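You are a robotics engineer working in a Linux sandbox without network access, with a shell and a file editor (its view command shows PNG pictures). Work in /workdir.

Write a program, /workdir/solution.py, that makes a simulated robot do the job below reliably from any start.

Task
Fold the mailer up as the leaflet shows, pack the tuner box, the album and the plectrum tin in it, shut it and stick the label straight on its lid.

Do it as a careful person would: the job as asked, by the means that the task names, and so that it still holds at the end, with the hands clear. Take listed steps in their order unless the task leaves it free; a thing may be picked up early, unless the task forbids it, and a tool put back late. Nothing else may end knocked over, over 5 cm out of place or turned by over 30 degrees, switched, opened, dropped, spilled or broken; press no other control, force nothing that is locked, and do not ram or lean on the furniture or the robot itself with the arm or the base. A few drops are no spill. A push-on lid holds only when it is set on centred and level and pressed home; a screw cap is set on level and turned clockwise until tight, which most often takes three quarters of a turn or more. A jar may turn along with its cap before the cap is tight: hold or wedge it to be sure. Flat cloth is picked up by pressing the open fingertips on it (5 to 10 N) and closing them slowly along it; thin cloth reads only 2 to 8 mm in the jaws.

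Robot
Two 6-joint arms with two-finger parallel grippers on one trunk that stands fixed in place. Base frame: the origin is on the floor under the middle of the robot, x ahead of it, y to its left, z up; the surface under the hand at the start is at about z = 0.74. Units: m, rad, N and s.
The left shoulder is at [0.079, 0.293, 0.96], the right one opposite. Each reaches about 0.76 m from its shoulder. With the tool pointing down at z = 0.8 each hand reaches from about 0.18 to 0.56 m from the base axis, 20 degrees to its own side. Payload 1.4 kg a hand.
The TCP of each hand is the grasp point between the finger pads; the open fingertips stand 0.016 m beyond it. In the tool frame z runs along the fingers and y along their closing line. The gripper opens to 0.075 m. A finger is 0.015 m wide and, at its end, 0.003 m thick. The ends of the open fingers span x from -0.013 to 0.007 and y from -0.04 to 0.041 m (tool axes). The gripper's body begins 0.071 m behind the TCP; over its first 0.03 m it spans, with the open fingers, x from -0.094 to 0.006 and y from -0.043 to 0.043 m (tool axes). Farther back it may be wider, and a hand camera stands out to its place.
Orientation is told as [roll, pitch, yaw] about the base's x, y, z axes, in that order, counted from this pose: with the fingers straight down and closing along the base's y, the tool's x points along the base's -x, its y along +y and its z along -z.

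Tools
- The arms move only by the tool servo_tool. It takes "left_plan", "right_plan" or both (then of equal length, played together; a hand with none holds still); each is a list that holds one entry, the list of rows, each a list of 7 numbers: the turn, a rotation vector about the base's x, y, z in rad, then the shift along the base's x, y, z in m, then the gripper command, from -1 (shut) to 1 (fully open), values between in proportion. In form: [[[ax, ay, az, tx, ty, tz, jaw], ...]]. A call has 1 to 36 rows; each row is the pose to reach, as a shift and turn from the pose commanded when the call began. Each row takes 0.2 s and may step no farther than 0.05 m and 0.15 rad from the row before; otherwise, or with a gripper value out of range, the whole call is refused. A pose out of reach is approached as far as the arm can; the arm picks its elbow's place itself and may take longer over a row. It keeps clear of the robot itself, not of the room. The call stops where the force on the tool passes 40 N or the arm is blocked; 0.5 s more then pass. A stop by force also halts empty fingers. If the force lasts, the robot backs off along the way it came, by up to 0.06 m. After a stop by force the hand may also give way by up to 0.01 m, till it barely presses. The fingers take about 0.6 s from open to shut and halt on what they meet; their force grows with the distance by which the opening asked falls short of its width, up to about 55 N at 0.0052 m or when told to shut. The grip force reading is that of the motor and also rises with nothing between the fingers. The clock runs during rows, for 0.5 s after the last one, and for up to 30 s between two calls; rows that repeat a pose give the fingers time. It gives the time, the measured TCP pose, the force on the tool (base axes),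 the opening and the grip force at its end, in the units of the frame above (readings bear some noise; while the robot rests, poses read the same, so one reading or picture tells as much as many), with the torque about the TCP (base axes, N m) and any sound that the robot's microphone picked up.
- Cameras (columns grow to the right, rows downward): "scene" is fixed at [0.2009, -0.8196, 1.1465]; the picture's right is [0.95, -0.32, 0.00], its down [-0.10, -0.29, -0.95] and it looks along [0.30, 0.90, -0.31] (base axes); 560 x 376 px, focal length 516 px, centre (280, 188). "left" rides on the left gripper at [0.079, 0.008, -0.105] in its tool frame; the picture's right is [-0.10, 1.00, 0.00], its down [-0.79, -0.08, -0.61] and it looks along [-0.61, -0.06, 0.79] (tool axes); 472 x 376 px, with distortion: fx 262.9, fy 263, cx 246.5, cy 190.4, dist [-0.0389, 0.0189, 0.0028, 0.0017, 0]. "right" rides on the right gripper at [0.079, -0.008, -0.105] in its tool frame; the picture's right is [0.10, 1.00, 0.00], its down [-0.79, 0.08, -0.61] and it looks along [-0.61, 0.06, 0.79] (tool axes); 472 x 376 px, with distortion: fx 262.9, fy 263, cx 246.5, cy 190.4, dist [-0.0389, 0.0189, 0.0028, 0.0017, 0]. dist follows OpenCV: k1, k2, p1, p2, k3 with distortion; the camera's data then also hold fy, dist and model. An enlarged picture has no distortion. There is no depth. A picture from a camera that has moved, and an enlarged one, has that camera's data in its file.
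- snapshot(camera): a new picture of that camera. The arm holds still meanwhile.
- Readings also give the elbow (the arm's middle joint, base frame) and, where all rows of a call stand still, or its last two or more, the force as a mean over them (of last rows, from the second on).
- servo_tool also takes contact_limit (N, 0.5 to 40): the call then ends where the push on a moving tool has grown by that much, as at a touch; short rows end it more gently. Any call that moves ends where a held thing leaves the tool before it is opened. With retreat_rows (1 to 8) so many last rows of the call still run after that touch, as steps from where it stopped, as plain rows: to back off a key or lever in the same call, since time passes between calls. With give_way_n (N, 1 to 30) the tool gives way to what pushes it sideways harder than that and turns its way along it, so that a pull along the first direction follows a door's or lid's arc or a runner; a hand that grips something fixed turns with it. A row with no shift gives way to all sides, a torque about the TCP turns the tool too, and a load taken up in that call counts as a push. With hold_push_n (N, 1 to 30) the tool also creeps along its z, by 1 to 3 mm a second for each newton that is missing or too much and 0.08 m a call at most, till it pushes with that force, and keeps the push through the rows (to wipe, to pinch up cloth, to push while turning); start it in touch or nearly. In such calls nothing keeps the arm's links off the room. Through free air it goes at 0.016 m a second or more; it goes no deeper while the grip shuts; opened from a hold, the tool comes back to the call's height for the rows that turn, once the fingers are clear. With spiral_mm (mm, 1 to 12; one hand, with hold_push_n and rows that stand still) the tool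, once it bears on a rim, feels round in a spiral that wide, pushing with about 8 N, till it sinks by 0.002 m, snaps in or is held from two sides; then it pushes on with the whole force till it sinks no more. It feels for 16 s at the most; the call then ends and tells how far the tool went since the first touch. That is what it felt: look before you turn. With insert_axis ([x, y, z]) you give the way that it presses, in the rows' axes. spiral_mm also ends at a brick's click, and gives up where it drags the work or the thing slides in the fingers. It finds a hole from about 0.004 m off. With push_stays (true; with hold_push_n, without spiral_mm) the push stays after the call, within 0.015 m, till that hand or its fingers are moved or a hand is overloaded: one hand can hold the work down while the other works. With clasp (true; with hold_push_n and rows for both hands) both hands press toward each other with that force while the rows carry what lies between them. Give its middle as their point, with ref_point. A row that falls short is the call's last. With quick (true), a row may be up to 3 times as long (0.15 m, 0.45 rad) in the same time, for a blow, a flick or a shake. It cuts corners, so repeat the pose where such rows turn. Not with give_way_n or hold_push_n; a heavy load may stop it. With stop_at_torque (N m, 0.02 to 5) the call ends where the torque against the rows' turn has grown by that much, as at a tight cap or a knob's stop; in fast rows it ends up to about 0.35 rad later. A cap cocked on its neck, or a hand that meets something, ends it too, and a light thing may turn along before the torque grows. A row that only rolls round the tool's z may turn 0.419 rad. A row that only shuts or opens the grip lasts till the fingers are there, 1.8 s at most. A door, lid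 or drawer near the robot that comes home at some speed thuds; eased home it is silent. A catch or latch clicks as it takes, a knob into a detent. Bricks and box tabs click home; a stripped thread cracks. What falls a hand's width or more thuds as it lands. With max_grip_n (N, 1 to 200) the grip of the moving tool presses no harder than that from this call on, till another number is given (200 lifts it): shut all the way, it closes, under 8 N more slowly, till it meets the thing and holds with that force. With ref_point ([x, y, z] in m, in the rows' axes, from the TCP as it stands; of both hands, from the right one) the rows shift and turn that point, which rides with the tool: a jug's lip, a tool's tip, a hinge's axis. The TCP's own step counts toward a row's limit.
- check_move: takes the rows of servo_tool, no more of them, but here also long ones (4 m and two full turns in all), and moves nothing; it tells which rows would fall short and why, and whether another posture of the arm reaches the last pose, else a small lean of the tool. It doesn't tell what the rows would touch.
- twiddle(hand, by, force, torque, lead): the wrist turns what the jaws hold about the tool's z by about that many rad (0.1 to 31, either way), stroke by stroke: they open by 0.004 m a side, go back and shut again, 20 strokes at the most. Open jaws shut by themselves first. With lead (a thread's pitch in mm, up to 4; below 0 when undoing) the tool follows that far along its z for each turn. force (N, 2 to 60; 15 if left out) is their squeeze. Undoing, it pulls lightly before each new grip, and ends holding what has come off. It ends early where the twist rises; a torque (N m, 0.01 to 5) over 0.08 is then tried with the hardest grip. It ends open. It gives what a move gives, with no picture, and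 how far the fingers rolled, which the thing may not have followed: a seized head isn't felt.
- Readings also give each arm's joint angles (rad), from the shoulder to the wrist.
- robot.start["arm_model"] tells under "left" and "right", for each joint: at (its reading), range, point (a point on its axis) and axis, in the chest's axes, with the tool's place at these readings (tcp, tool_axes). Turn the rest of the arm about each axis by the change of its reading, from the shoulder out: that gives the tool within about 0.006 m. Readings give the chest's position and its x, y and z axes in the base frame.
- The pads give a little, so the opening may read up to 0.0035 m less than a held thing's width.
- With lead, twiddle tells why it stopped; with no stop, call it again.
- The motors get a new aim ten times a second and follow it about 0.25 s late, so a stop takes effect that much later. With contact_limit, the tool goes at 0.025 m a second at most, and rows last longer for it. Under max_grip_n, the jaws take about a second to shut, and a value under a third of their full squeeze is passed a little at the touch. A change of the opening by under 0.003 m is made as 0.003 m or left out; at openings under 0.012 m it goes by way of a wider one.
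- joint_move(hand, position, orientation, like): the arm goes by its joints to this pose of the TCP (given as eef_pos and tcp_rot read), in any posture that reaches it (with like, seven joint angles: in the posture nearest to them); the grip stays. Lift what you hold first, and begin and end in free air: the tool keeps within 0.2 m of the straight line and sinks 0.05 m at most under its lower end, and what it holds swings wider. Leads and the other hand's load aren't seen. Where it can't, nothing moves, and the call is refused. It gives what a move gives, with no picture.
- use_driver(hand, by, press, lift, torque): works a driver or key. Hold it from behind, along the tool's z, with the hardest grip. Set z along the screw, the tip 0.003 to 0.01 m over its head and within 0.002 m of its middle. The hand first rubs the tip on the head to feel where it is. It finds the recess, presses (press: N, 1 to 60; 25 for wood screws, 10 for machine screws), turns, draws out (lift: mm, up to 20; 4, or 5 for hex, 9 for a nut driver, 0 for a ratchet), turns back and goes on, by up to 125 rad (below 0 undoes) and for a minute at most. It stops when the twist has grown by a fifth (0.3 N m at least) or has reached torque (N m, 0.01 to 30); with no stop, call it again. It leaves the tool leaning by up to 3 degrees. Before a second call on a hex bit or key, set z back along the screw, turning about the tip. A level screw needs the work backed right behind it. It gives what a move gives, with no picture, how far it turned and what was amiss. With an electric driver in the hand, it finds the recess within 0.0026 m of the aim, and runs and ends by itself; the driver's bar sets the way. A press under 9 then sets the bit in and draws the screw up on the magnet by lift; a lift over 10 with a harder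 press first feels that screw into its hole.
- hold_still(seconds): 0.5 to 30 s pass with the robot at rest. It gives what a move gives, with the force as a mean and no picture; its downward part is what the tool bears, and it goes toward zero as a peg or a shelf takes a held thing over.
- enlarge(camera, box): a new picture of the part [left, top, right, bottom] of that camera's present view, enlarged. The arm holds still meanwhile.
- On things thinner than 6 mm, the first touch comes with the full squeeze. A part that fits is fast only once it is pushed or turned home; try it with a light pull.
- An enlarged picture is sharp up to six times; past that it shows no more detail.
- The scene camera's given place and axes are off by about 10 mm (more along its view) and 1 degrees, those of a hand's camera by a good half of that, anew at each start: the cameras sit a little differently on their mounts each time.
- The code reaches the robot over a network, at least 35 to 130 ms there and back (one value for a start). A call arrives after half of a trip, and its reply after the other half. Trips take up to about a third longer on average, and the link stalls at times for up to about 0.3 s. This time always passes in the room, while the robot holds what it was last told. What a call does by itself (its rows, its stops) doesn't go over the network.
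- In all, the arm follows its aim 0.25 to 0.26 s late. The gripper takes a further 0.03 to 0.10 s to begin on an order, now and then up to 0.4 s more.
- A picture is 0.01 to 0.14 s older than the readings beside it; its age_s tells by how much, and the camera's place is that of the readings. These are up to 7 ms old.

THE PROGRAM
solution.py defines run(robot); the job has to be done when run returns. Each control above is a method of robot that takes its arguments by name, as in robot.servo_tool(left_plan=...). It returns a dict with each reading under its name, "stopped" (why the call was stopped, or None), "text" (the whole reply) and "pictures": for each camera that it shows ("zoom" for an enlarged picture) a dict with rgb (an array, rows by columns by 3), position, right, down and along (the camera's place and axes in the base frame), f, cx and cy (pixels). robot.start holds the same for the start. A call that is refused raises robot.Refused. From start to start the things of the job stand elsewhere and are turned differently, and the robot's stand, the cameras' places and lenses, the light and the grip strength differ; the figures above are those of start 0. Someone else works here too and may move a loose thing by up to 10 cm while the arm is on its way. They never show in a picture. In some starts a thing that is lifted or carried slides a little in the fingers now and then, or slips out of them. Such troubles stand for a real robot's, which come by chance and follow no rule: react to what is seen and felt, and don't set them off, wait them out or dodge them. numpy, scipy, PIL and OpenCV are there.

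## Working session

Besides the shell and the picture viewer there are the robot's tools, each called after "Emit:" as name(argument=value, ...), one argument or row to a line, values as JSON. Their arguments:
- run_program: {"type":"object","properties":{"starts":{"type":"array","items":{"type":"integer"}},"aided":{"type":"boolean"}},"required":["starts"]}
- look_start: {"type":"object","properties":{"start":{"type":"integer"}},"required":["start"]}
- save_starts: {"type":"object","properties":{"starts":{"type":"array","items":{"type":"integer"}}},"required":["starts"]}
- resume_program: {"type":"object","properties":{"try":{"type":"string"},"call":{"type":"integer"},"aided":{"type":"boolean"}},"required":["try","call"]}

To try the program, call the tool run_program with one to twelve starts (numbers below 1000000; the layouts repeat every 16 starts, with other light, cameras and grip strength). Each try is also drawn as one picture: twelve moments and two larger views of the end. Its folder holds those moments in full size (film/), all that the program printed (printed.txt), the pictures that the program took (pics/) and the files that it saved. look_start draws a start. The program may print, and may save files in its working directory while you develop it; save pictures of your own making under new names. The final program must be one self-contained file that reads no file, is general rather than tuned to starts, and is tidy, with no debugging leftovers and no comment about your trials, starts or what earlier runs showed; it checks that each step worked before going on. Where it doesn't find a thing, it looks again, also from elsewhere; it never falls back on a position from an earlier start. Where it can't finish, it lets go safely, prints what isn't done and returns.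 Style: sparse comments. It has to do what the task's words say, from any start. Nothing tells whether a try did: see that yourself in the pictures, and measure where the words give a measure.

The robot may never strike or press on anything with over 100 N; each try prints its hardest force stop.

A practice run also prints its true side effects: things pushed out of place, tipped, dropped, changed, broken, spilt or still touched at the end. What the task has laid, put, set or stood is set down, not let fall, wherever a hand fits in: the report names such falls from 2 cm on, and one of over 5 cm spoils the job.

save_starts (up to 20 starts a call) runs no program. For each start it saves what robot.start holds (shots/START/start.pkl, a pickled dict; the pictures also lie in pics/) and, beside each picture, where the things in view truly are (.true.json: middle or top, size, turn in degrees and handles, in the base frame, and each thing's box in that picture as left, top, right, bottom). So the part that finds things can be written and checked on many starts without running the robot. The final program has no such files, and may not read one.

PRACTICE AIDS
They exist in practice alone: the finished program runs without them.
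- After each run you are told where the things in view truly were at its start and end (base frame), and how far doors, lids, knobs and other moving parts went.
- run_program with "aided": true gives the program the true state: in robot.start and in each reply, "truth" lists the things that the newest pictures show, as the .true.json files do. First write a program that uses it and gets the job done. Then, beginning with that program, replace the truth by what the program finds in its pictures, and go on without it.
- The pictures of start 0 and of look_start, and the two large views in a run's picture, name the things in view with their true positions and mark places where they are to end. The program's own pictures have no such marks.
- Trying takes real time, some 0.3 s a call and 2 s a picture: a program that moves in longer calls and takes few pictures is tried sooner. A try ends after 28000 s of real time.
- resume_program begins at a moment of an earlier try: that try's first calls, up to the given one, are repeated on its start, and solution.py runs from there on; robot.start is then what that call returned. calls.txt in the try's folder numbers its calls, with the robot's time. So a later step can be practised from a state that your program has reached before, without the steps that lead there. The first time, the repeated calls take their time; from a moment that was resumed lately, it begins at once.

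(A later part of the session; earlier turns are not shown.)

Emit:
run_program(
  starts=[70,71,87,80,95,65,107,109],
  aided=true,
)

```text
start 70: the program ran to its end; ended at 1134 s after 560 calls; force stops 0; side effects: ml box front is still touched; picture: runs/097_start70/film.png
truly, at the start (base frame, m): mailer middle [0.333, -0.123, 0.741], turned -93.0 degrees; tuner box middle [0.37, 0.202, 0.749], turned 116.0 degrees; mailer inside top [0.337, -0.123, 0.743], turned -93.0 degrees; album middle [0.613, 0.132, 0.748], turned 165.0 degrees; plectrum tin middle [0.275, 0.187, 0.748], turned -89.0 degrees; label middle [0.505, -0.37, 0.815], turned -95.0 degrees; mailer left front ear middle [0.244, 0.017, 0.741], turned to -0.0 degrees (shut 90.0, open 0.0); mailer left wall top middle [0.343, 0.052, 0.741], turned to 0.0 degrees (shut 90.0, open 0.0); mailer left inner wall middle [0.345, 0.086, 0.741], turned to 0.0 degrees (shut 90.0, open 0.0); mailer left outer wall middle [0.341, 0.017, 0.741], turned to 0.0 degrees (shut 90.0, open 0.0); mailer front wall middle [0.235, -0.117, 0.741], turned to 0.0 degrees (shut 90.0, open 0.0); mailer right outer wall middle [0.324, -0.263, 0.741], turned to 0.0 degrees (shut 90.0, open 0.0); mailer right front ear middle [0.228, -0.252, 0.741], turned to -0.0 degrees (shut 90.0, open 0.0); mailer right wall top middle [0.322, -0.297, 0.741], turned to 0.0 degrees (shut 90.0, open 0.0); mailer back wall middle [0.431, -0.129, 0.741], turned to -0.0 degrees (shut 90.0, open 0.0); mailer right back ear middle [0.421, -0.263, 0.741], turned to 0.0 degrees (shut 90.0, open 0.0)
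truly, at the end (base frame, m): mailer middle [0.344, 0.021, 0.742], turned -94.0 degrees; mailer inside top [0.348, 0.021, 0.743], turned -94.0 degrees; plectrum tin middle [0.439, 0.389, 0.748], turned -163.0 degrees; label middle [0.505, -0.37, 0.815], turned -95.0 degrees; mailer front wall middle [0.277, 0.025, 0.773], turned to 88.2 degrees (shut 90.0, open 0.0); mailer right front ear middle [0.298, -0.09, 0.773], turned to 72.9 degrees (shut 90.0, open 0.0); mailer left inner wall middle [0.351, 0.122, 0.773], turned to 86.2 degrees (shut 90.0, open 0.0); mailer left wall top middle [0.351, 0.126, 0.804], turned to 93.2 degrees (shut 90.0, open 0.0); mailer right lid wing middle [0.405, -0.104, 0.871], turned to -1.2 degrees (shut 90.0, open 0.0); mailer left outer wall middle [0.351, 0.129, 0.773], turned to 89.6 degrees (shut 90.0, open 0.0); mailer right back ear middle [0.375, -0.087, 0.772], turned to 89.1 degrees (shut 90.0, open 0.0); mailer right outer wall middle [0.335, -0.119, 0.742], turned to 0.1 degrees (shut 90.0, open 0.0); mailer left back ear middle [0.388, 0.123, 0.772], turned to 89.6 degrees (shut 90.0, open 0.0); mailer right wall top middle [0.333, -0.153, 0.744], turned to 31.6 degrees (shut 90.0, open 0.0); mailer lid middle [0.413, 0.017, 0.87], turned to 0.2 degrees (shut 90.0, open 0.0); mailer right inner wall middle [0.331, -0.182, 0.761], turned to -0.6 degrees (shut 90.0, open 0.0)
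truly, parts that move: mailer left front ear turns from 90 (shut) to 0 (open) degrees: -0 at the start, -23.7 to 145.7 on the way, 89.6 at the end; mailer left wall top turns from 90 (shut) to 0 (open) degrees: 0 at the start, 0 to 98 on the way, 93.2 at the end; mailer left inner wall turns from 90 (shut) to 0 (open) degrees: 0 at the start, -0.1 to 107.7 on the way, 86.2 at the end; mailer left outer wall turns from 90 (shut) to 0 (open) degrees: 0 at the start, -0.1 to 90.4 on the way, 89.6 at the end; mailer front wall turns from 90 (shut) to 0 (open) degrees: 0 at the start, 0 to 146.3 on the way, 88.2 at the end; mailer right outer wall turns from 90 (shut) to 0 (open) degrees: 0 at the start, -0.1 to 14.6 on the way, 0.1 at the end; mailer right front ear turns from 90 (shut) to 0 (open) degrees: -0 at the start, -23.7 to 149.2 on the way, 72.9 at the end; mailer right wall top turns from 90 (shut) to 0 (open) degrees: 0 at the start, -0.1 to 67.2 on the way, 31.6 at the end
STOPPED at 9 lock the right side a side wall slipped off the finger

start 71: the program ran to its end; ended at 1147 s after 677 calls; force stops 0; side effects: none; picture: runs/097_start71/film.png
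truly, at the start (base frame, m): mailer middle [0.357, -0.152, 0.741], turned -107.0 degrees; tuner box middle [0.413, 0.193, 0.749], turned -82.0 degrees; mailer inside top [0.361, -0.154, 0.743], turned -107.0 degrees; album middle [0.608, 0.075, 0.748], turned 138.0 degrees; plectrum tin middle [0.297, 0.194, 0.748], turned 51.0 degrees; label middle [0.445, -0.439, 0.815], turned -88.0 degrees; mailer left front ear middle [0.304, 0.005, 0.741], turned to -0.0 degrees (shut 90.0, open 0.0); mailer left inner wall middle [0.419, 0.047, 0.741], turned to 0.0 degrees (shut 90.0, open 0.0); mailer left wall top middle [0.409, 0.014, 0.741], turned to 0.0 degrees (shut 90.0, open 0.0); mailer left outer wall middle [0.398, -0.019, 0.741], turned to 0.0 degrees (shut 90.0, open 0.0); mailer right outer wall middle [0.315, -0.286, 0.741], turned to 0.0 degrees (shut 90.0, open 0.0); mailer right wall top middle [0.305, -0.319, 0.741], turned to 0.0 degrees (shut 90.0, open 0.0); mailer front wall middle [0.263, -0.123, 0.741], turned to 0.0 degrees (shut 90.0, open 0.0); mailer back wall middle [0.451, -0.182, 0.741], turned to -0.0 degrees (shut 90.0, open 0.0); mailer right front ear middle [0.224, -0.253, 0.741], turned to -0.0 degrees (shut 90.0, open 0.0); mailer right back ear middle [0.409, -0.31, 0.741], turned to 0.0 degrees (shut 90.0, open 0.0)
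truly, at the end (base frame, m): mailer middle [0.349, 0.021, 0.742], turned -86.0 degrees; tuner box middle [0.405, 0.404, 0.749], turned 18.0 degrees; mailer inside top [0.353, 0.021, 0.743], turned -86.0 degrees; album middle [0.52, 0.411, 0.748], turned -167.0 degrees; label middle [0.445, -0.439, 0.815], turned -88.0 degrees; mailer front wall middle [0.252, 0.014, 0.742], turned to 0.0 degrees (shut 90.0, open 0.0); mailer right front ear middle [0.263, -0.121, 0.742], turned to 0.7 degrees (shut 90.0, open 0.0); mailer right outer wall middle [0.36, -0.119, 0.742], turned to 0.0 degrees (shut 90.0, open 0.0); mailer right wall top middle [0.362, -0.154, 0.742], turned to 0.1 degrees (shut 90.0, open 0.0); mailer back wall middle [0.447, 0.028, 0.742], turned to -0.0 degrees (shut 90.0, open 0.0); mailer left front ear middle [0.243, 0.148, 0.742], turned to 0.4 degrees (shut 90.0, open 0.0); mailer right inner wall middle [0.365, -0.188, 0.742], turned to -0.1 degrees (shut 90.0, open 0.0); mailer right back ear middle [0.456, -0.107, 0.742], turned to 0.2 degrees (shut 90.0, open 0.0); mailer left outer wall middle [0.339, 0.16, 0.742], turned to 0.0 degrees (shut 90.0, open 0.0); mailer left wall top middle [0.336, 0.195, 0.742], turned to 0.0 degrees (shut 90.0, open 0.0); mailer left back ear middle [0.436, 0.162, 0.742], turned to 0.3 degrees (shut 90.0, open 0.0)
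truly, parts that move: mailer left front ear turns from 90 (shut) to 0 (open) degrees: -0 at the start, -0 to 0.4 on the way, 0.4 at the end; mailer left inner wall turns from 90 (shut) to 0 (open) degrees: 0 at the start, -0.1 to 0 on the way, -0.1 at the end; mailer left wall top turns from 90 (shut) to 0 (open) degrees: 0 at the start, 0 to 0.5 on the way, 0 at the end; mailer left outer wall turns from 90 (shut) to 0 (open) degrees: 0 at the start, 0 to 0.3 on the way, 0 at the end; mailer right outer wall turns from 90 (shut) to 0 (open) degrees: 0 at the start, 0 to 0.2 on the way, 0 at the end; mailer right wall top turns from 90 (shut) to 0 (open) degrees: 0 at the start, 0 to 0.6 on the way, 0.1 at the end; mailer front wall turns from 90 (shut) to 0 (open) degrees: 0 at the start, -0.2 to 11.8 on the way, 0 at the end; mailer back wall turns from 90 (shut) to 0 (open) degrees: -0 at the start, -0.1 to -0 on the way, -0 at the end
STOPPED at 3 raise the front wall a flap's edge was not caught

start 87: the program ran to its end; ended at 1813 s after 834 calls; force stops 1, the hardest at 40 N; side effects: none; picture: runs/097_start87/film.png
truly, at the start (base frame, m): mailer middle [0.357, -0.152, 0.741], turned -107.0 degrees; tuner box middle [0.413, 0.193, 0.749], turned -82.0 degrees; mailer inside top [0.361, -0.154, 0.743], turned -107.0 degrees; album middle [0.608, 0.075, 0.748], turned 138.0 degrees; plectrum tin middle [0.297, 0.194, 0.748], turned 51.0 degrees; label middle [0.445, -0.439, 0.815], turned -88.0 degrees; mailer left front ear middle [0.304, 0.005, 0.741], turned to -0.0 degrees (shut 90.0, open 0.0); mailer right outer wall middle [0.315, -0.286, 0.741], turned to 0.0 degrees (shut 90.0, open 0.0); mailer left outer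 wall middle [0.398, -0.019, 0.741], turned to 0.0 degrees (shut 90.0, open 0.0); mailer left wall top middle [0.409, 0.014, 0.741], turned to 0.0 degrees (shut 90.0, open 0.0); mailer front wall middle [0.263, -0.123, 0.741], turned to 0.0 degrees (shut 90.0, open 0.0); mailer left inner wall middle [0.419, 0.047, 0.741], turned to 0.0 degrees (shut 90.0, open 0.0); mailer right wall top middle [0.305, -0.319, 0.741], turned to 0.0 degrees (shut 90.0, open 0.0); mailer back wall middle [0.451, -0.182, 0.741], turned to -0.0 degrees (shut 90.0, open 0.0); mailer right front ear middle [0.224, -0.253, 0.741], turned to -0.0 degrees (shut 90.0, open 0.0); mailer right back ear middle [0.409, -0.31, 0.741], turned to 0.0 degrees (shut 90.0, open 0.0)
truly, at the end (base frame, m): label middle [0.362, 0.008, 0.804], turned -93.0 degrees; mailer left wall top middle [0.367, 0.136, 0.804], turned to 92.1 degrees (shut 90.0, open 0.0); mailer right wall top middle [0.355, -0.074, 0.804], turned to 90.8 degrees (shut 90.0, open 0.0); mailer left front ear middle [0.33, 0.138, 0.772], turned to 89.6 degrees (shut 90.0, open 0.0); mailer left lid wing middle [0.366, 0.127, 0.779], turned to 92.2 degrees (shut 90.0, open 0.0); mailer left outer wall middle [0.367, 0.14, 0.773], turned to 89.6 degrees (shut 90.0, open 0.0); mailer left inner wall middle [0.366, 0.133, 0.773], turned to 87.3 degrees (shut 90.0, open 0.0); mailer right outer wall middle [0.355, -0.077, 0.773], turned to 89.6 degrees (shut 90.0, open 0.0); mailer right lid wing middle [0.355, -0.064, 0.779], turned to 93.4 degrees (shut 90.0, open 0.0); mailer right inner wall middle [0.356, -0.07, 0.773], turned to 88.6 degrees (shut 90.0, open 0.0); mailer lid middle [0.361, 0.031, 0.802], turned to 90.8 degrees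 (shut 90.0, open 0.0); mailer front wall middle [0.294, 0.035, 0.773], turned to 89.2 degrees (shut 90.0, open 0.0); mailer tuck flap middle [0.297, 0.035, 0.772], turned to 88.8 degrees (shut 90.0, open 0.0)
truly, parts that move: mailer left front ear turns from 90 (shut) to 0 (open) degrees: -0 at the start, -22.8 to 146.8 on the way, 89.6 at the end; mailer right outer wall turns from 90 (shut) to 0 (open) degrees: 0 at the start, -0.1 to 90.4 on the way, 89.6 at the end; mailer left outer wall turns from 90 (shut) to 0 (open) degrees: 0 at the start, 0 to 90.3 on the way, 89.6 at the end; mailer left wall top turns from 90 (shut) to 0 (open) degrees: 0 at the start, 0 to 98.6 on the way, 92.1 at the end; mailer front wall turns from 90 (shut) to 0 (open) degrees: 0 at the start, 0 to 146 on the way, 89.2 at the end; mailer left inner wall turns from 90 (shut) to 0 (open) degrees: 0 at the start, 0 to 108.1 on the way, 87.3 at the end; mailer right wall top turns from 90 (shut) to 0 (open) degrees: 0 at the start, 0 to 98.3 on the way, 90.8 at the end; mailer back wall turns from 90 (shut) to 0 (open) degrees: -0 at the start, -0.1 to 147.9 on the way, 91.2 at the end
DONE 20

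start 80: the program ran to its end; ended at 1829 s after 835 calls; force stops 0; side effects: none; picture: runs/097_start80/film.png
truly, at the start (base frame, m): mailer middle [0.388, -0.068, 0.741], turned -99.0 degrees; tuner box middle [0.374, 0.299, 0.749], turned -35.0 degrees; mailer inside top [0.392, -0.068, 0.743], turned -99.0 degrees; album middle [0.529, 0.21, 0.748], turned -82.0 degrees; plectrum tin middle [0.264, 0.238, 0.748], turned -91.0 degrees; label middle [0.512, -0.298, 0.815], turned -105.0 degrees; mailer left inner wall middle [0.421, 0.139, 0.742], turned to 0.0 degrees (shut 90.0, open 0.0); mailer left wall top middle [0.415, 0.105, 0.742], turned to 0.0 degrees (shut 90.0, open 0.0); mailer left front ear middle [0.314, 0.08, 0.742], turned to 0.0 degrees (shut 90.0, open 0.0); mailer front wall middle [0.292, -0.053, 0.741], turned to 0.0 degrees (shut 90.0, open 0.0); mailer left outer wall middle [0.41, 0.071, 0.741], turned to 0.0 degrees (shut 90.0, open 0.0); mailer right front ear middle [0.272, -0.186, 0.741], turned to 0.0 degrees (shut 90.0, open 0.0); mailer right outer wall middle [0.367, -0.206, 0.742], turned to 0.0 degrees (shut 90.0, open 0.0); mailer left back ear middle [0.505, 0.05, 0.741], turned to 0.0 degrees (shut 90.0, open 0.0); mailer right wall top middle [0.361, -0.241, 0.742], turned to 0.0 degrees (shut 90.0, open 0.0); mailer right inner wall middle [0.356, -0.274, 0.742], turned to 0.0 degrees (shut 90.0, open 0.0)
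truly, at the end (base frame, m): label middle [0.361, -0.004, 0.804], turned -92.0 degrees; mailer left wall top middle [0.363, 0.124, 0.804], turned to 92.2 degrees (shut 90.0, open 0.0); mailer right wall top middle [0.356, -0.086, 0.804], turned to 92.6 degrees (shut 90.0, open 0.0); mailer left lid wing middle [0.362, 0.114, 0.779], turned to 93.7 degrees (shut 90.0, open 0.0); mailer left outer wall middle [0.363, 0.127, 0.773], turned to 89.6 degrees (shut 90.0, open 0.0); mailer left inner wall middle [0.362, 0.12, 0.773], turned to 87.1 degrees (shut 90.0, open 0.0); mailer right lid wing middle [0.356, -0.077, 0.779], turned to 92.9 degrees (shut 90.0, open 0.0); mailer right outer wall middle [0.356, -0.09, 0.773], turned to 89.6 degrees (shut 90.0, open 0.0); mailer right inner wall middle [0.356, -0.083, 0.773], turned to 86.7 degrees (shut 90.0, open 0.0); mailer lid middle [0.359, 0.019, 0.802], turned to 90.8 degrees (shut 90.0, open 0.0); mailer front wall middle [0.292, 0.021, 0.773], turned to 89.2 degrees (shut 90.0, open 0.0); mailer tuck flap middle [0.295, 0.021, 0.772], turned to 88.8 degrees (shut 90.0, open 0.0)
truly, parts that move: mailer left inner wall turns from 90 (shut) to 0 (open) degrees: 0 at the start, -0.1 to 112 on the way, 87.1 at the end; mailer left wall top turns from 90 (shut) to 0 (open) degrees: 0 at the start, 0 to 97.8 on the way, 92.2 at the end; mailer left front ear turns from 90 (shut) to 0 (open) degrees: 0 at the start, -19.8 to 141 on the way, 89.6 at the end; mailer front wall turns from 90 (shut) to 0 (open) degrees: 0 at the start, 0 to 144.9 on the way, 89.2 at the end; mailer left outer wall turns from 90 (shut) to 0 (open) degrees: 0 at the start, -0.1 to 90.3 on the way, 89.6 at the end; mailer right front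 ear turns from 90 (shut) to 0 (open) degrees: 0 at the start, -19.8 to 152.5 on the way, 89.6 at the end; mailer right outer wall turns from 90 (shut) to 0 (open) degrees: 0 at the start, 0 to 90 on the way, 89.6 at the end; mailer left back ear turns from 90 (shut) to 0 (open) degrees: 0 at the start, -27.9 to 152.6 on the way, 89.6 at the end
DONE 20

start 95: the program ran to its end; ended at 1904 s after 868 calls; force stops 0; side effects: none; picture: runs/097_start95/film.png
truly, at the start (base frame, m): mailer middle [0.325, -0.094, 0.741], turned -110.0 degrees; tuner box middle [0.369, 0.216, 0.749], turned -56.0 degrees; mailer inside top [0.329, -0.096, 0.743], turned -110.0 degrees; album middle [0.554, 0.086, 0.748], turned -31.0 degrees; plectrum tin middle [0.247, 0.179, 0.748], turned -79.0 degrees; label middle [0.528, -0.445, 0.815], turned -85.0 degrees; mailer left front ear middle [0.281, 0.066, 0.741], turned to -0.0 degrees (shut 90.0, open 0.0); mailer left wall top middle [0.386, 0.07, 0.741], turned to 0.0 degrees (shut 90.0, open 0.0); mailer left inner wall middle [0.398, 0.102, 0.741], turned to 0.0 degrees (shut 90.0, open 0.0); mailer left outer wall middle [0.374, 0.037, 0.741], turned to 0.0 degrees (shut 90.0, open 0.0); mailer right outer wall middle [0.276, -0.225, 0.741], turned to 0.0 degrees (shut 90.0, open 0.0); mailer front wall middle [0.233, -0.06, 0.741], turned to 0.0 degrees (shut 90.0, open 0.0); mailer back wall middle [0.417, -0.128, 0.741], turned to -0.0 degrees (shut 90.0, open 0.0); mailer right front ear middle [0.187, -0.187, 0.741], turned to -0.0 degrees (shut 90.0, open 0.0); mailer right wall top middle [0.264, -0.258, 0.741], turned to 0.0 degrees (shut 90.0, open 0.0); mailer right back ear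 middle [0.368, -0.254, 0.741], turned to 0.0 degrees (shut 90.0, open 0.0)
truly, at the end (base frame, m): label middle [0.37, -0.003, 0.804], turned -92.0 degrees; mailer left wall top middle [0.37, 0.128, 0.804], turned to 92.5 degrees (shut 90.0, open 0.0); mailer right wall top middle [0.365, -0.082, 0.804], turned to 92.8 degrees (shut 90.0, open 0.0); mailer left front ear middle [0.333, 0.129, 0.772], turned to 89.6 degrees (shut 90.0, open 0.0); mailer left lid wing middle [0.369, 0.119, 0.779], turned to 93.1 degrees (shut 90.0, open 0.0); mailer left outer wall middle [0.37, 0.132, 0.773], turned to 89.6 degrees (shut 90.0, open 0.0); mailer left inner wall middle [0.37, 0.124, 0.773], turned to 86.8 degrees (shut 90.0, open 0.0); mailer right lid wing middle [0.365, -0.073, 0.779], turned to 91.9 degrees (shut 90.0, open 0.0); mailer right outer wall middle [0.365, -0.085, 0.773], turned to 89.6 degrees (shut 90.0, open 0.0); mailer right inner wall middle [0.365, -0.078, 0.773], turned to 86.5 degrees (shut 90.0, open 0.0); mailer lid middle [0.368, 0.023, 0.802], turned to 90.8 degrees (shut 90.0, open 0.0); mailer front wall middle [0.3, 0.025, 0.773], turned to 89.2 degrees (shut 90.0, open 0.0); mailer tuck flap middle [0.303, 0.025, 0.772], turned to 88.8 degrees (shut 90.0, open 0.0)
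truly, parts that move: mailer left front ear turns from 90 (shut) to 0 (open) degrees: -0 at the start, -27.8 to 145 on the way, 89.6 at the end; mailer left wall top turns from 90 (shut) to 0 (open) degrees: 0 at the start, 0 to 98.2 on the way, 92.5 at the end; mailer left inner wall turns from 90 (shut) to 0 (open) degrees: 0 at the start, -0.1 to 108.3 on the way, 86.8 at the end; mailer left outer wall turns from 90 (shut) to 0 (open) degrees: 0 at the start, -0.1 to 90.4 on the way, 89.6 at the end; mailer right outer wall turns from 90 (shut) to 0 (open) degrees: 0 at the start, 0 to 90.4 on the way, 89.6 at the end; mailer front wall turns from 90 (shut) to 0 (open) degrees: 0 at the start, 0 to 147.7 on the way, 89.2 at the end; mailer back wall turns from 90 (shut) to 0 (open) degrees: -0 at the start, -0.1 to 147.9 on the way, 91.2 at the end; mailer right front ear turns from 90 (shut) to 0 (open) degrees: -0 at the start, -27.8 to 150.1 on the way, 89.6 at the end
DONE 20

start 65: the program ran to its end; ended at 1781 s after 846 calls; force stops 0; side effects: none; picture: runs/097_start65/film.png
truly, at the start (base frame, m): mailer middle [0.339, -0.125, 0.741], turned -73.0 degrees; tuner box middle [0.286, 0.179, 0.749], turned -4.0 degrees; mailer inside top [0.343, -0.124, 0.743], turned -73.0 degrees; album middle [0.552, 0.269, 0.748], turned 117.0 degrees; plectrum tin middle [0.441, 0.218, 0.748], turned -142.0 degrees; label middle [0.551, -0.38, 0.815], turned -62.0 degrees; mailer front wall middle [0.246, -0.153, 0.741], turned to 0.0 degrees (shut 90.0, open 0.0); mailer left outer wall middle [0.3, 0.009, 0.741], turned to 0.0 degrees (shut 90.0, open 0.0); mailer back wall middle [0.433, -0.097, 0.741], turned to -0.0 degrees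 (shut 90.0, open 0.0); mailer left inner wall middle [0.28, 0.076, 0.741], turned to 0.0 degrees (shut 90.0, open 0.0); mailer left front ear middle [0.208, -0.023, 0.741], turned to -0.0 degrees (shut 90.0, open 0.0); mailer left back ear middle [0.394, 0.032, 0.741], turned to 0.0 degrees (shut 90.0, open 0.0); mailer left wall top middle [0.29, 0.043, 0.741], turned to 0.0 degrees (shut 90.0, open 0.0); mailer right outer wall middle [0.379, -0.259, 0.741], turned to 0.0 degrees (shut 90.0, open 0.0); mailer right front ear middle [0.285, -0.282, 0.741], turned to -0.0 degrees (shut 90.0, open 0.0); mailer left lid wing middle [0.493, 0.046, 0.741], turned to 0.0 degrees (shut 90.0, open 0.0)
truly, at the end (base frame, m): label middle [0.356, -0.024, 0.804], turned -87.0 degrees; mailer left wall top middle [0.344, 0.106, 0.804], turned to 91.0 degrees (shut 90.0, open 0.0); mailer right wall top middle [0.359, -0.103, 0.804], turned to 93.2 degrees (shut 90.0, open 0.0); mailer left lid wing middle [0.344, 0.097, 0.779], turned to 93.5 degrees (shut 90.0, open 0.0); mailer left outer wall middle [0.344, 0.11, 0.773], turned to 89.6 degrees (shut 90.0, open 0.0); mailer left inner wall middle [0.345, 0.103, 0.773], turned to 88.3 degrees (shut 90.0, open 0.0); mailer right lid wing middle [0.358, -0.094, 0.779], turned to 93.3 degrees (shut 90.0, open 0.0); mailer right outer wall middle [0.36, -0.107, 0.773], turned to 89.6 degrees (shut 90.0, open 0.0); mailer right inner wall middle [0.359, -0.1, 0.773], turned to 86.1 degrees (shut 90.0, open 0.0); mailer lid middle [0.352, 0.002, 0.802], turned to 90.8 degrees (shut 90.0, open 0.0); mailer front wall middle [0.285, -0.003, 0.773], turned to 89.2 degrees (shut 90.0, open 0.0); mailer tuck flap middle [0.288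, -0.003, 0.772], turned to 88.8 degrees (shut 90.0, open 0.0); mailer back wall middle [0.417, 0.006, 0.773], turned to 91.2 degrees (shut 90.0, open 0.0)
truly, parts that move: mailer front wall turns from 90 (shut) to 0 (open) degrees: 0 at the start, 0 to 146 on the way, 89.2 at the end; mailer left outer wall turns from 90 (shut) to 0 (open) degrees: 0 at the start, -0.1 to 90.4 on the way, 89.6 at the end; mailer back wall turns from 90 (shut) to 0 (open) degrees: -0 at the start, -0 to 147 on the way, 91.2 at the end; mailer left inner wall turns from 90 (shut) to 0 (open) degrees: 0 at the start, 0 to 110.5 on the way, 88.3 at the end; mailer left front ear turns from 90 (shut) to 0 (open) degrees: -0 at the start, -22.9 to 138.9 on the way, 89.6 at the end; mailer left back ear turns from 90 (shut) to 0 (open) degrees: 0 at the start, -26.5 to 149.3 on the way, 89.6 at the end; mailer left wall top turns from 90 (shut) to 0 (open) degrees: 0 at the start, 0 to 97.8 on the way, 91 at the end; mailer right outer wall turns from 90 (shut) to 0 (open) degrees: 0 at the start, 0 to 90.4 on the way, 89.6 at the end
DONE 20

start 107: the program ran to its end; ended at 1834 s after 854 calls; force stops 2, the hardest at 40 N; side effects: none; picture: runs/097_start107/film.png
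truly, at the start (base frame, m): mailer middle [0.451, 0.023, 0.741], turned -124.0 degrees; tuner box middle [0.515, 0.325, 0.749], turned -86.0 degrees; mailer inside top [0.454, 0.021, 0.743], turned -124.0 degrees; album middle [0.69, 0.208, 0.748], turned -127.0 degrees; plectrum tin middle [0.363, 0.254, 0.748], turned 112.0 degrees; label middle [0.523, -0.302, 0.815], turned -99.0 degrees; mailer right wall top middle [0.352, -0.121, 0.741], turned to 0.0 degrees (shut 90.0, open 0.0); mailer right inner wall middle [0.333, -0.149, 0.741], turned to 0.0 degrees (shut 90.0, open 0.0); mailer right outer wall middle [0.372, -0.092, 0.741], turned to 0.0 degrees (shut 90.0, open 0.0); mailer right front ear middle [0.295, -0.034, 0.741], turned to -0.0 degrees (shut 90.0, open 0.0); mailer right back ear middle [0.455, -0.143, 0.741], turned to 0.0 degrees (shut 90.0, open 0.0); mailer front wall middle [0.37, 0.078, 0.741], turned to 0.0 degrees (shut 90.0, open 0.0); mailer left front ear middle [0.447, 0.189, 0.741], turned to -0.0 degrees (shut 90.0, open 0.0); mailer back wall middle [0.532, -0.032, 0.741], turned to -0.0 degrees (shut 90.0, open 0.0); mailer right lid wing middle [0.545, -0.187, 0.741], turned to 0.0 degrees (shut 90.0, open 0.0); mailer left outer wall middle [0.53, 0.139, 0.741], turned to 0.0 degrees (shut 90.0, open 0.0)
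truly, at the end (base frame, m): label middle [0.347, -0.013, 0.804], turned -92.0 degrees; mailer left wall top middle [0.349, 0.115, 0.805], turned to 78.8 degrees (shut 90.0, open 0.0); mailer right wall top middle [0.341, -0.095, 0.804], turned to 92.5 degrees (shut 90.0, open 0.0); mailer left lid wing middle [0.349, 0.106, 0.779], turned to 91.9 degrees (shut 90.0, open 0.0); mailer left outer wall middle [0.35, 0.119, 0.773], turned to 89.7 degrees (shut 90.0, open 0.0); mailer left inner wall middle [0.349, 0.112, 0.775], turned to 100.4 degrees (shut 90.0, open 0.0); mailer right lid wing middle [0.341, -0.086, 0.779], turned to 92.5 degrees (shut 90.0, open 0.0); mailer right outer wall middle [0.341, -0.098, 0.773], turned to 89.6 degrees (shut 90.0, open 0.0); mailer right inner wall middle [0.341, -0.091, 0.773], turned to 86.8 degrees (shut 90.0, open 0.0); mailer lid middle [0.346, 0.01, 0.802], turned to 90.9 degrees (shut 90.0, open 0.0); mailer front wall middle [0.278, 0.013, 0.773], turned to 89.2 degrees (shut 90.0, open 0.0); mailer tuck flap middle [0.281, 0.013, 0.772], turned to 88.7 degrees (shut 90.0, open 0.0)
truly, parts that move: mailer right wall top turns from 90 (shut) to 0 (open) degrees: 0 at the start, 0 to 97.8 on the way, 92.5 at the end; mailer right inner wall turns from 90 (shut) to 0 (open) degrees: 0 at the start, -0.1 to 108.4 on the way, 86.8 at the end; mailer right outer wall turns from 90 (shut) to 0 (open) degrees: 0 at the start, 0 to 90.4 on the way, 89.6 at the end; mailer right front ear turns from 90 (shut) to 0 (open) degrees: -0 at the start, -19.1 to 148.5 on the way, 89.6 at the end; mailer right back ear turns from 90 (shut) to 0 (open) degrees: 0 at the start, -13.3 to 157 on the way, 89.6 at the end; mailer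 front wall turns from 90 (shut) to 0 (open) degrees: 0 at the start, 0 to 144.6 on the way, 89.2 at the end; mailer left front ear turns from 90 (shut) to 0 (open) degrees: -0 at the start, -19.1 to 146.5 on the way, 89.6 at the end; mailer back wall turns from 90 (shut) to 0 (open) degrees: -0 at the start, -0.1 to 147.9 on the way, 91.2 at the end
DONE 20

start 109: the program ran to its end; ended at 1904 s after 961 calls; force stops 1, the hardest at 40 N; side effects: none; picture: runs/097_start109/film.png
truly, at the start (base frame, m): mailer middle [0.337, -0.132, 0.741], turned -63.0 degrees; tuner box middle [0.33, 0.212, 0.749], turned -102.0 degrees; mailer inside top [0.341, -0.13, 0.743], turned -63.0 degrees; album middle [0.486, 0.19, 0.748], turned 24.0 degrees; plectrum tin middle [0.23, 0.155, 0.748], turned 2.0 degrees; label middle [0.479, -0.434, 0.815], turned -84.0 degrees; mailer front wall middle [0.25, -0.177, 0.741], turned to 0.0 degrees (shut 90.0, open 0.0); mailer back wall middle [0.425, -0.087, 0.741], turned to -0.0 degrees (shut 90.0, open 0.0); mailer left outer wall middle [0.273, -0.008, 0.741], turned to 0.0 degrees (shut 90.0, open 0.0); mailer left front ear middle [0.189, -0.057, 0.741], turned to -0.0 degrees (shut 90.0, open 0.0); mailer right outer wall middle [0.401, -0.256, 0.741], turned to 0.0 degrees (shut 90.0, open 0.0); mailer right front ear middle [0.313, -0.296, 0.741], turned to -0.0 degrees (shut 90.0, open 0.0); mailer left wall top middle [0.257, 0.023, 0.741], turned to 0.0 degrees (shut 90.0, open 0.0); mailer left back ear middle [0.361, 0.032, 0.741], turned to 0.0 degrees (shut 90.0, open 0.0); mailer right wall top middle [0.417, -0.287, 0.741], turned to 0.0 degrees (shut 90.0, open 0.0); mailer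 right back ear middle [0.485, -0.207, 0.741], turned to 0.0 degrees (shut 90.0, open 0.0)
truly, at the end (base frame, m): mailer middle [0.375, 0.002, 0.741], turned -96.0 degrees; plectrum tin middle [0.38, 0.053, 0.751], turned -92.0 degrees; label middle [0.479, -0.434, 0.815], turned -84.0 degrees; mailer right lid wing middle [0.363, -0.092, 0.824], turned to 94.4 degrees (shut 90.0, open 0.0); mailer tuck flap middle [0.311, 0.009, 0.865], turned to 66.2 degrees (shut 90.0, open 0.0); mailer left lid wing middle [0.383, 0.098, 0.824], turned to 92.6 degrees (shut 90.0, open 0.0); mailer right wall top middle [0.365, -0.102, 0.804], turned to 91.0 degrees (shut 90.0, open 0.0); mailer left wall top middle [0.386, 0.107, 0.805], turned to 85.8 degrees (shut 90.0, open 0.0); mailer lid middle [0.387, 0.001, 0.842], turned to 53.7 degrees (shut 90.0, open 0.0); mailer right outer wall middle [0.364, -0.105, 0.773], turned to 89.6 degrees (shut 90.0, open 0.0); mailer left outer wall middle [0.387, 0.11, 0.773], turned to 89.6 degrees (shut 90.0, open 0.0); mailer left inner wall middle [0.386, 0.103, 0.774], turned to 93.5 degrees (shut 90.0, open 0.0); mailer front wall middle [0.31, 0.009, 0.773], turned to 91.0 degrees (shut 90.0, open 0.0)
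truly, parts that move: mailer front wall turns from 90 (shut) to 0 (open) degrees: 0 at the start, 0 to 145.6 on the way, 91 at the end; mailer back wall turns from 90 (shut) to 0 (open) degrees: -0 at the start, -0 to 147.9 on the way, 91.2 at the end; mailer left outer wall turns from 90 (shut) to 0 (open) degrees: 0 at the start, -0.1 to 90.5 on the way, 89.6 at the end; mailer left front ear turns from 90 (shut) to 0 (open) degrees: -0 at the start, -21.6 to 144.5 on the way, 89.6 at the end; mailer right outer wall turns from 90 (shut) to 0 (open) degrees: 0 at the start, -0.1 to 90.4 on the way, 89.6 at the end; mailer right front ear turns from 90 (shut) to 0 (open) degrees: -0 at the start, -21.6 to 149 on the way, 89.6 at the end; mailer left wall top turns from 90 (shut) to 0 (open) degrees: 0 at the start, 0 to 97.8 on the way, 85.8 at the end; mailer left back ear turns from 90 (shut) to 0 (open) degrees: 0 at the start, -27.8 to 153.8 on the way, 89.6 at the end
STOPPED at 17 shut the lid the lid isn't shut
```

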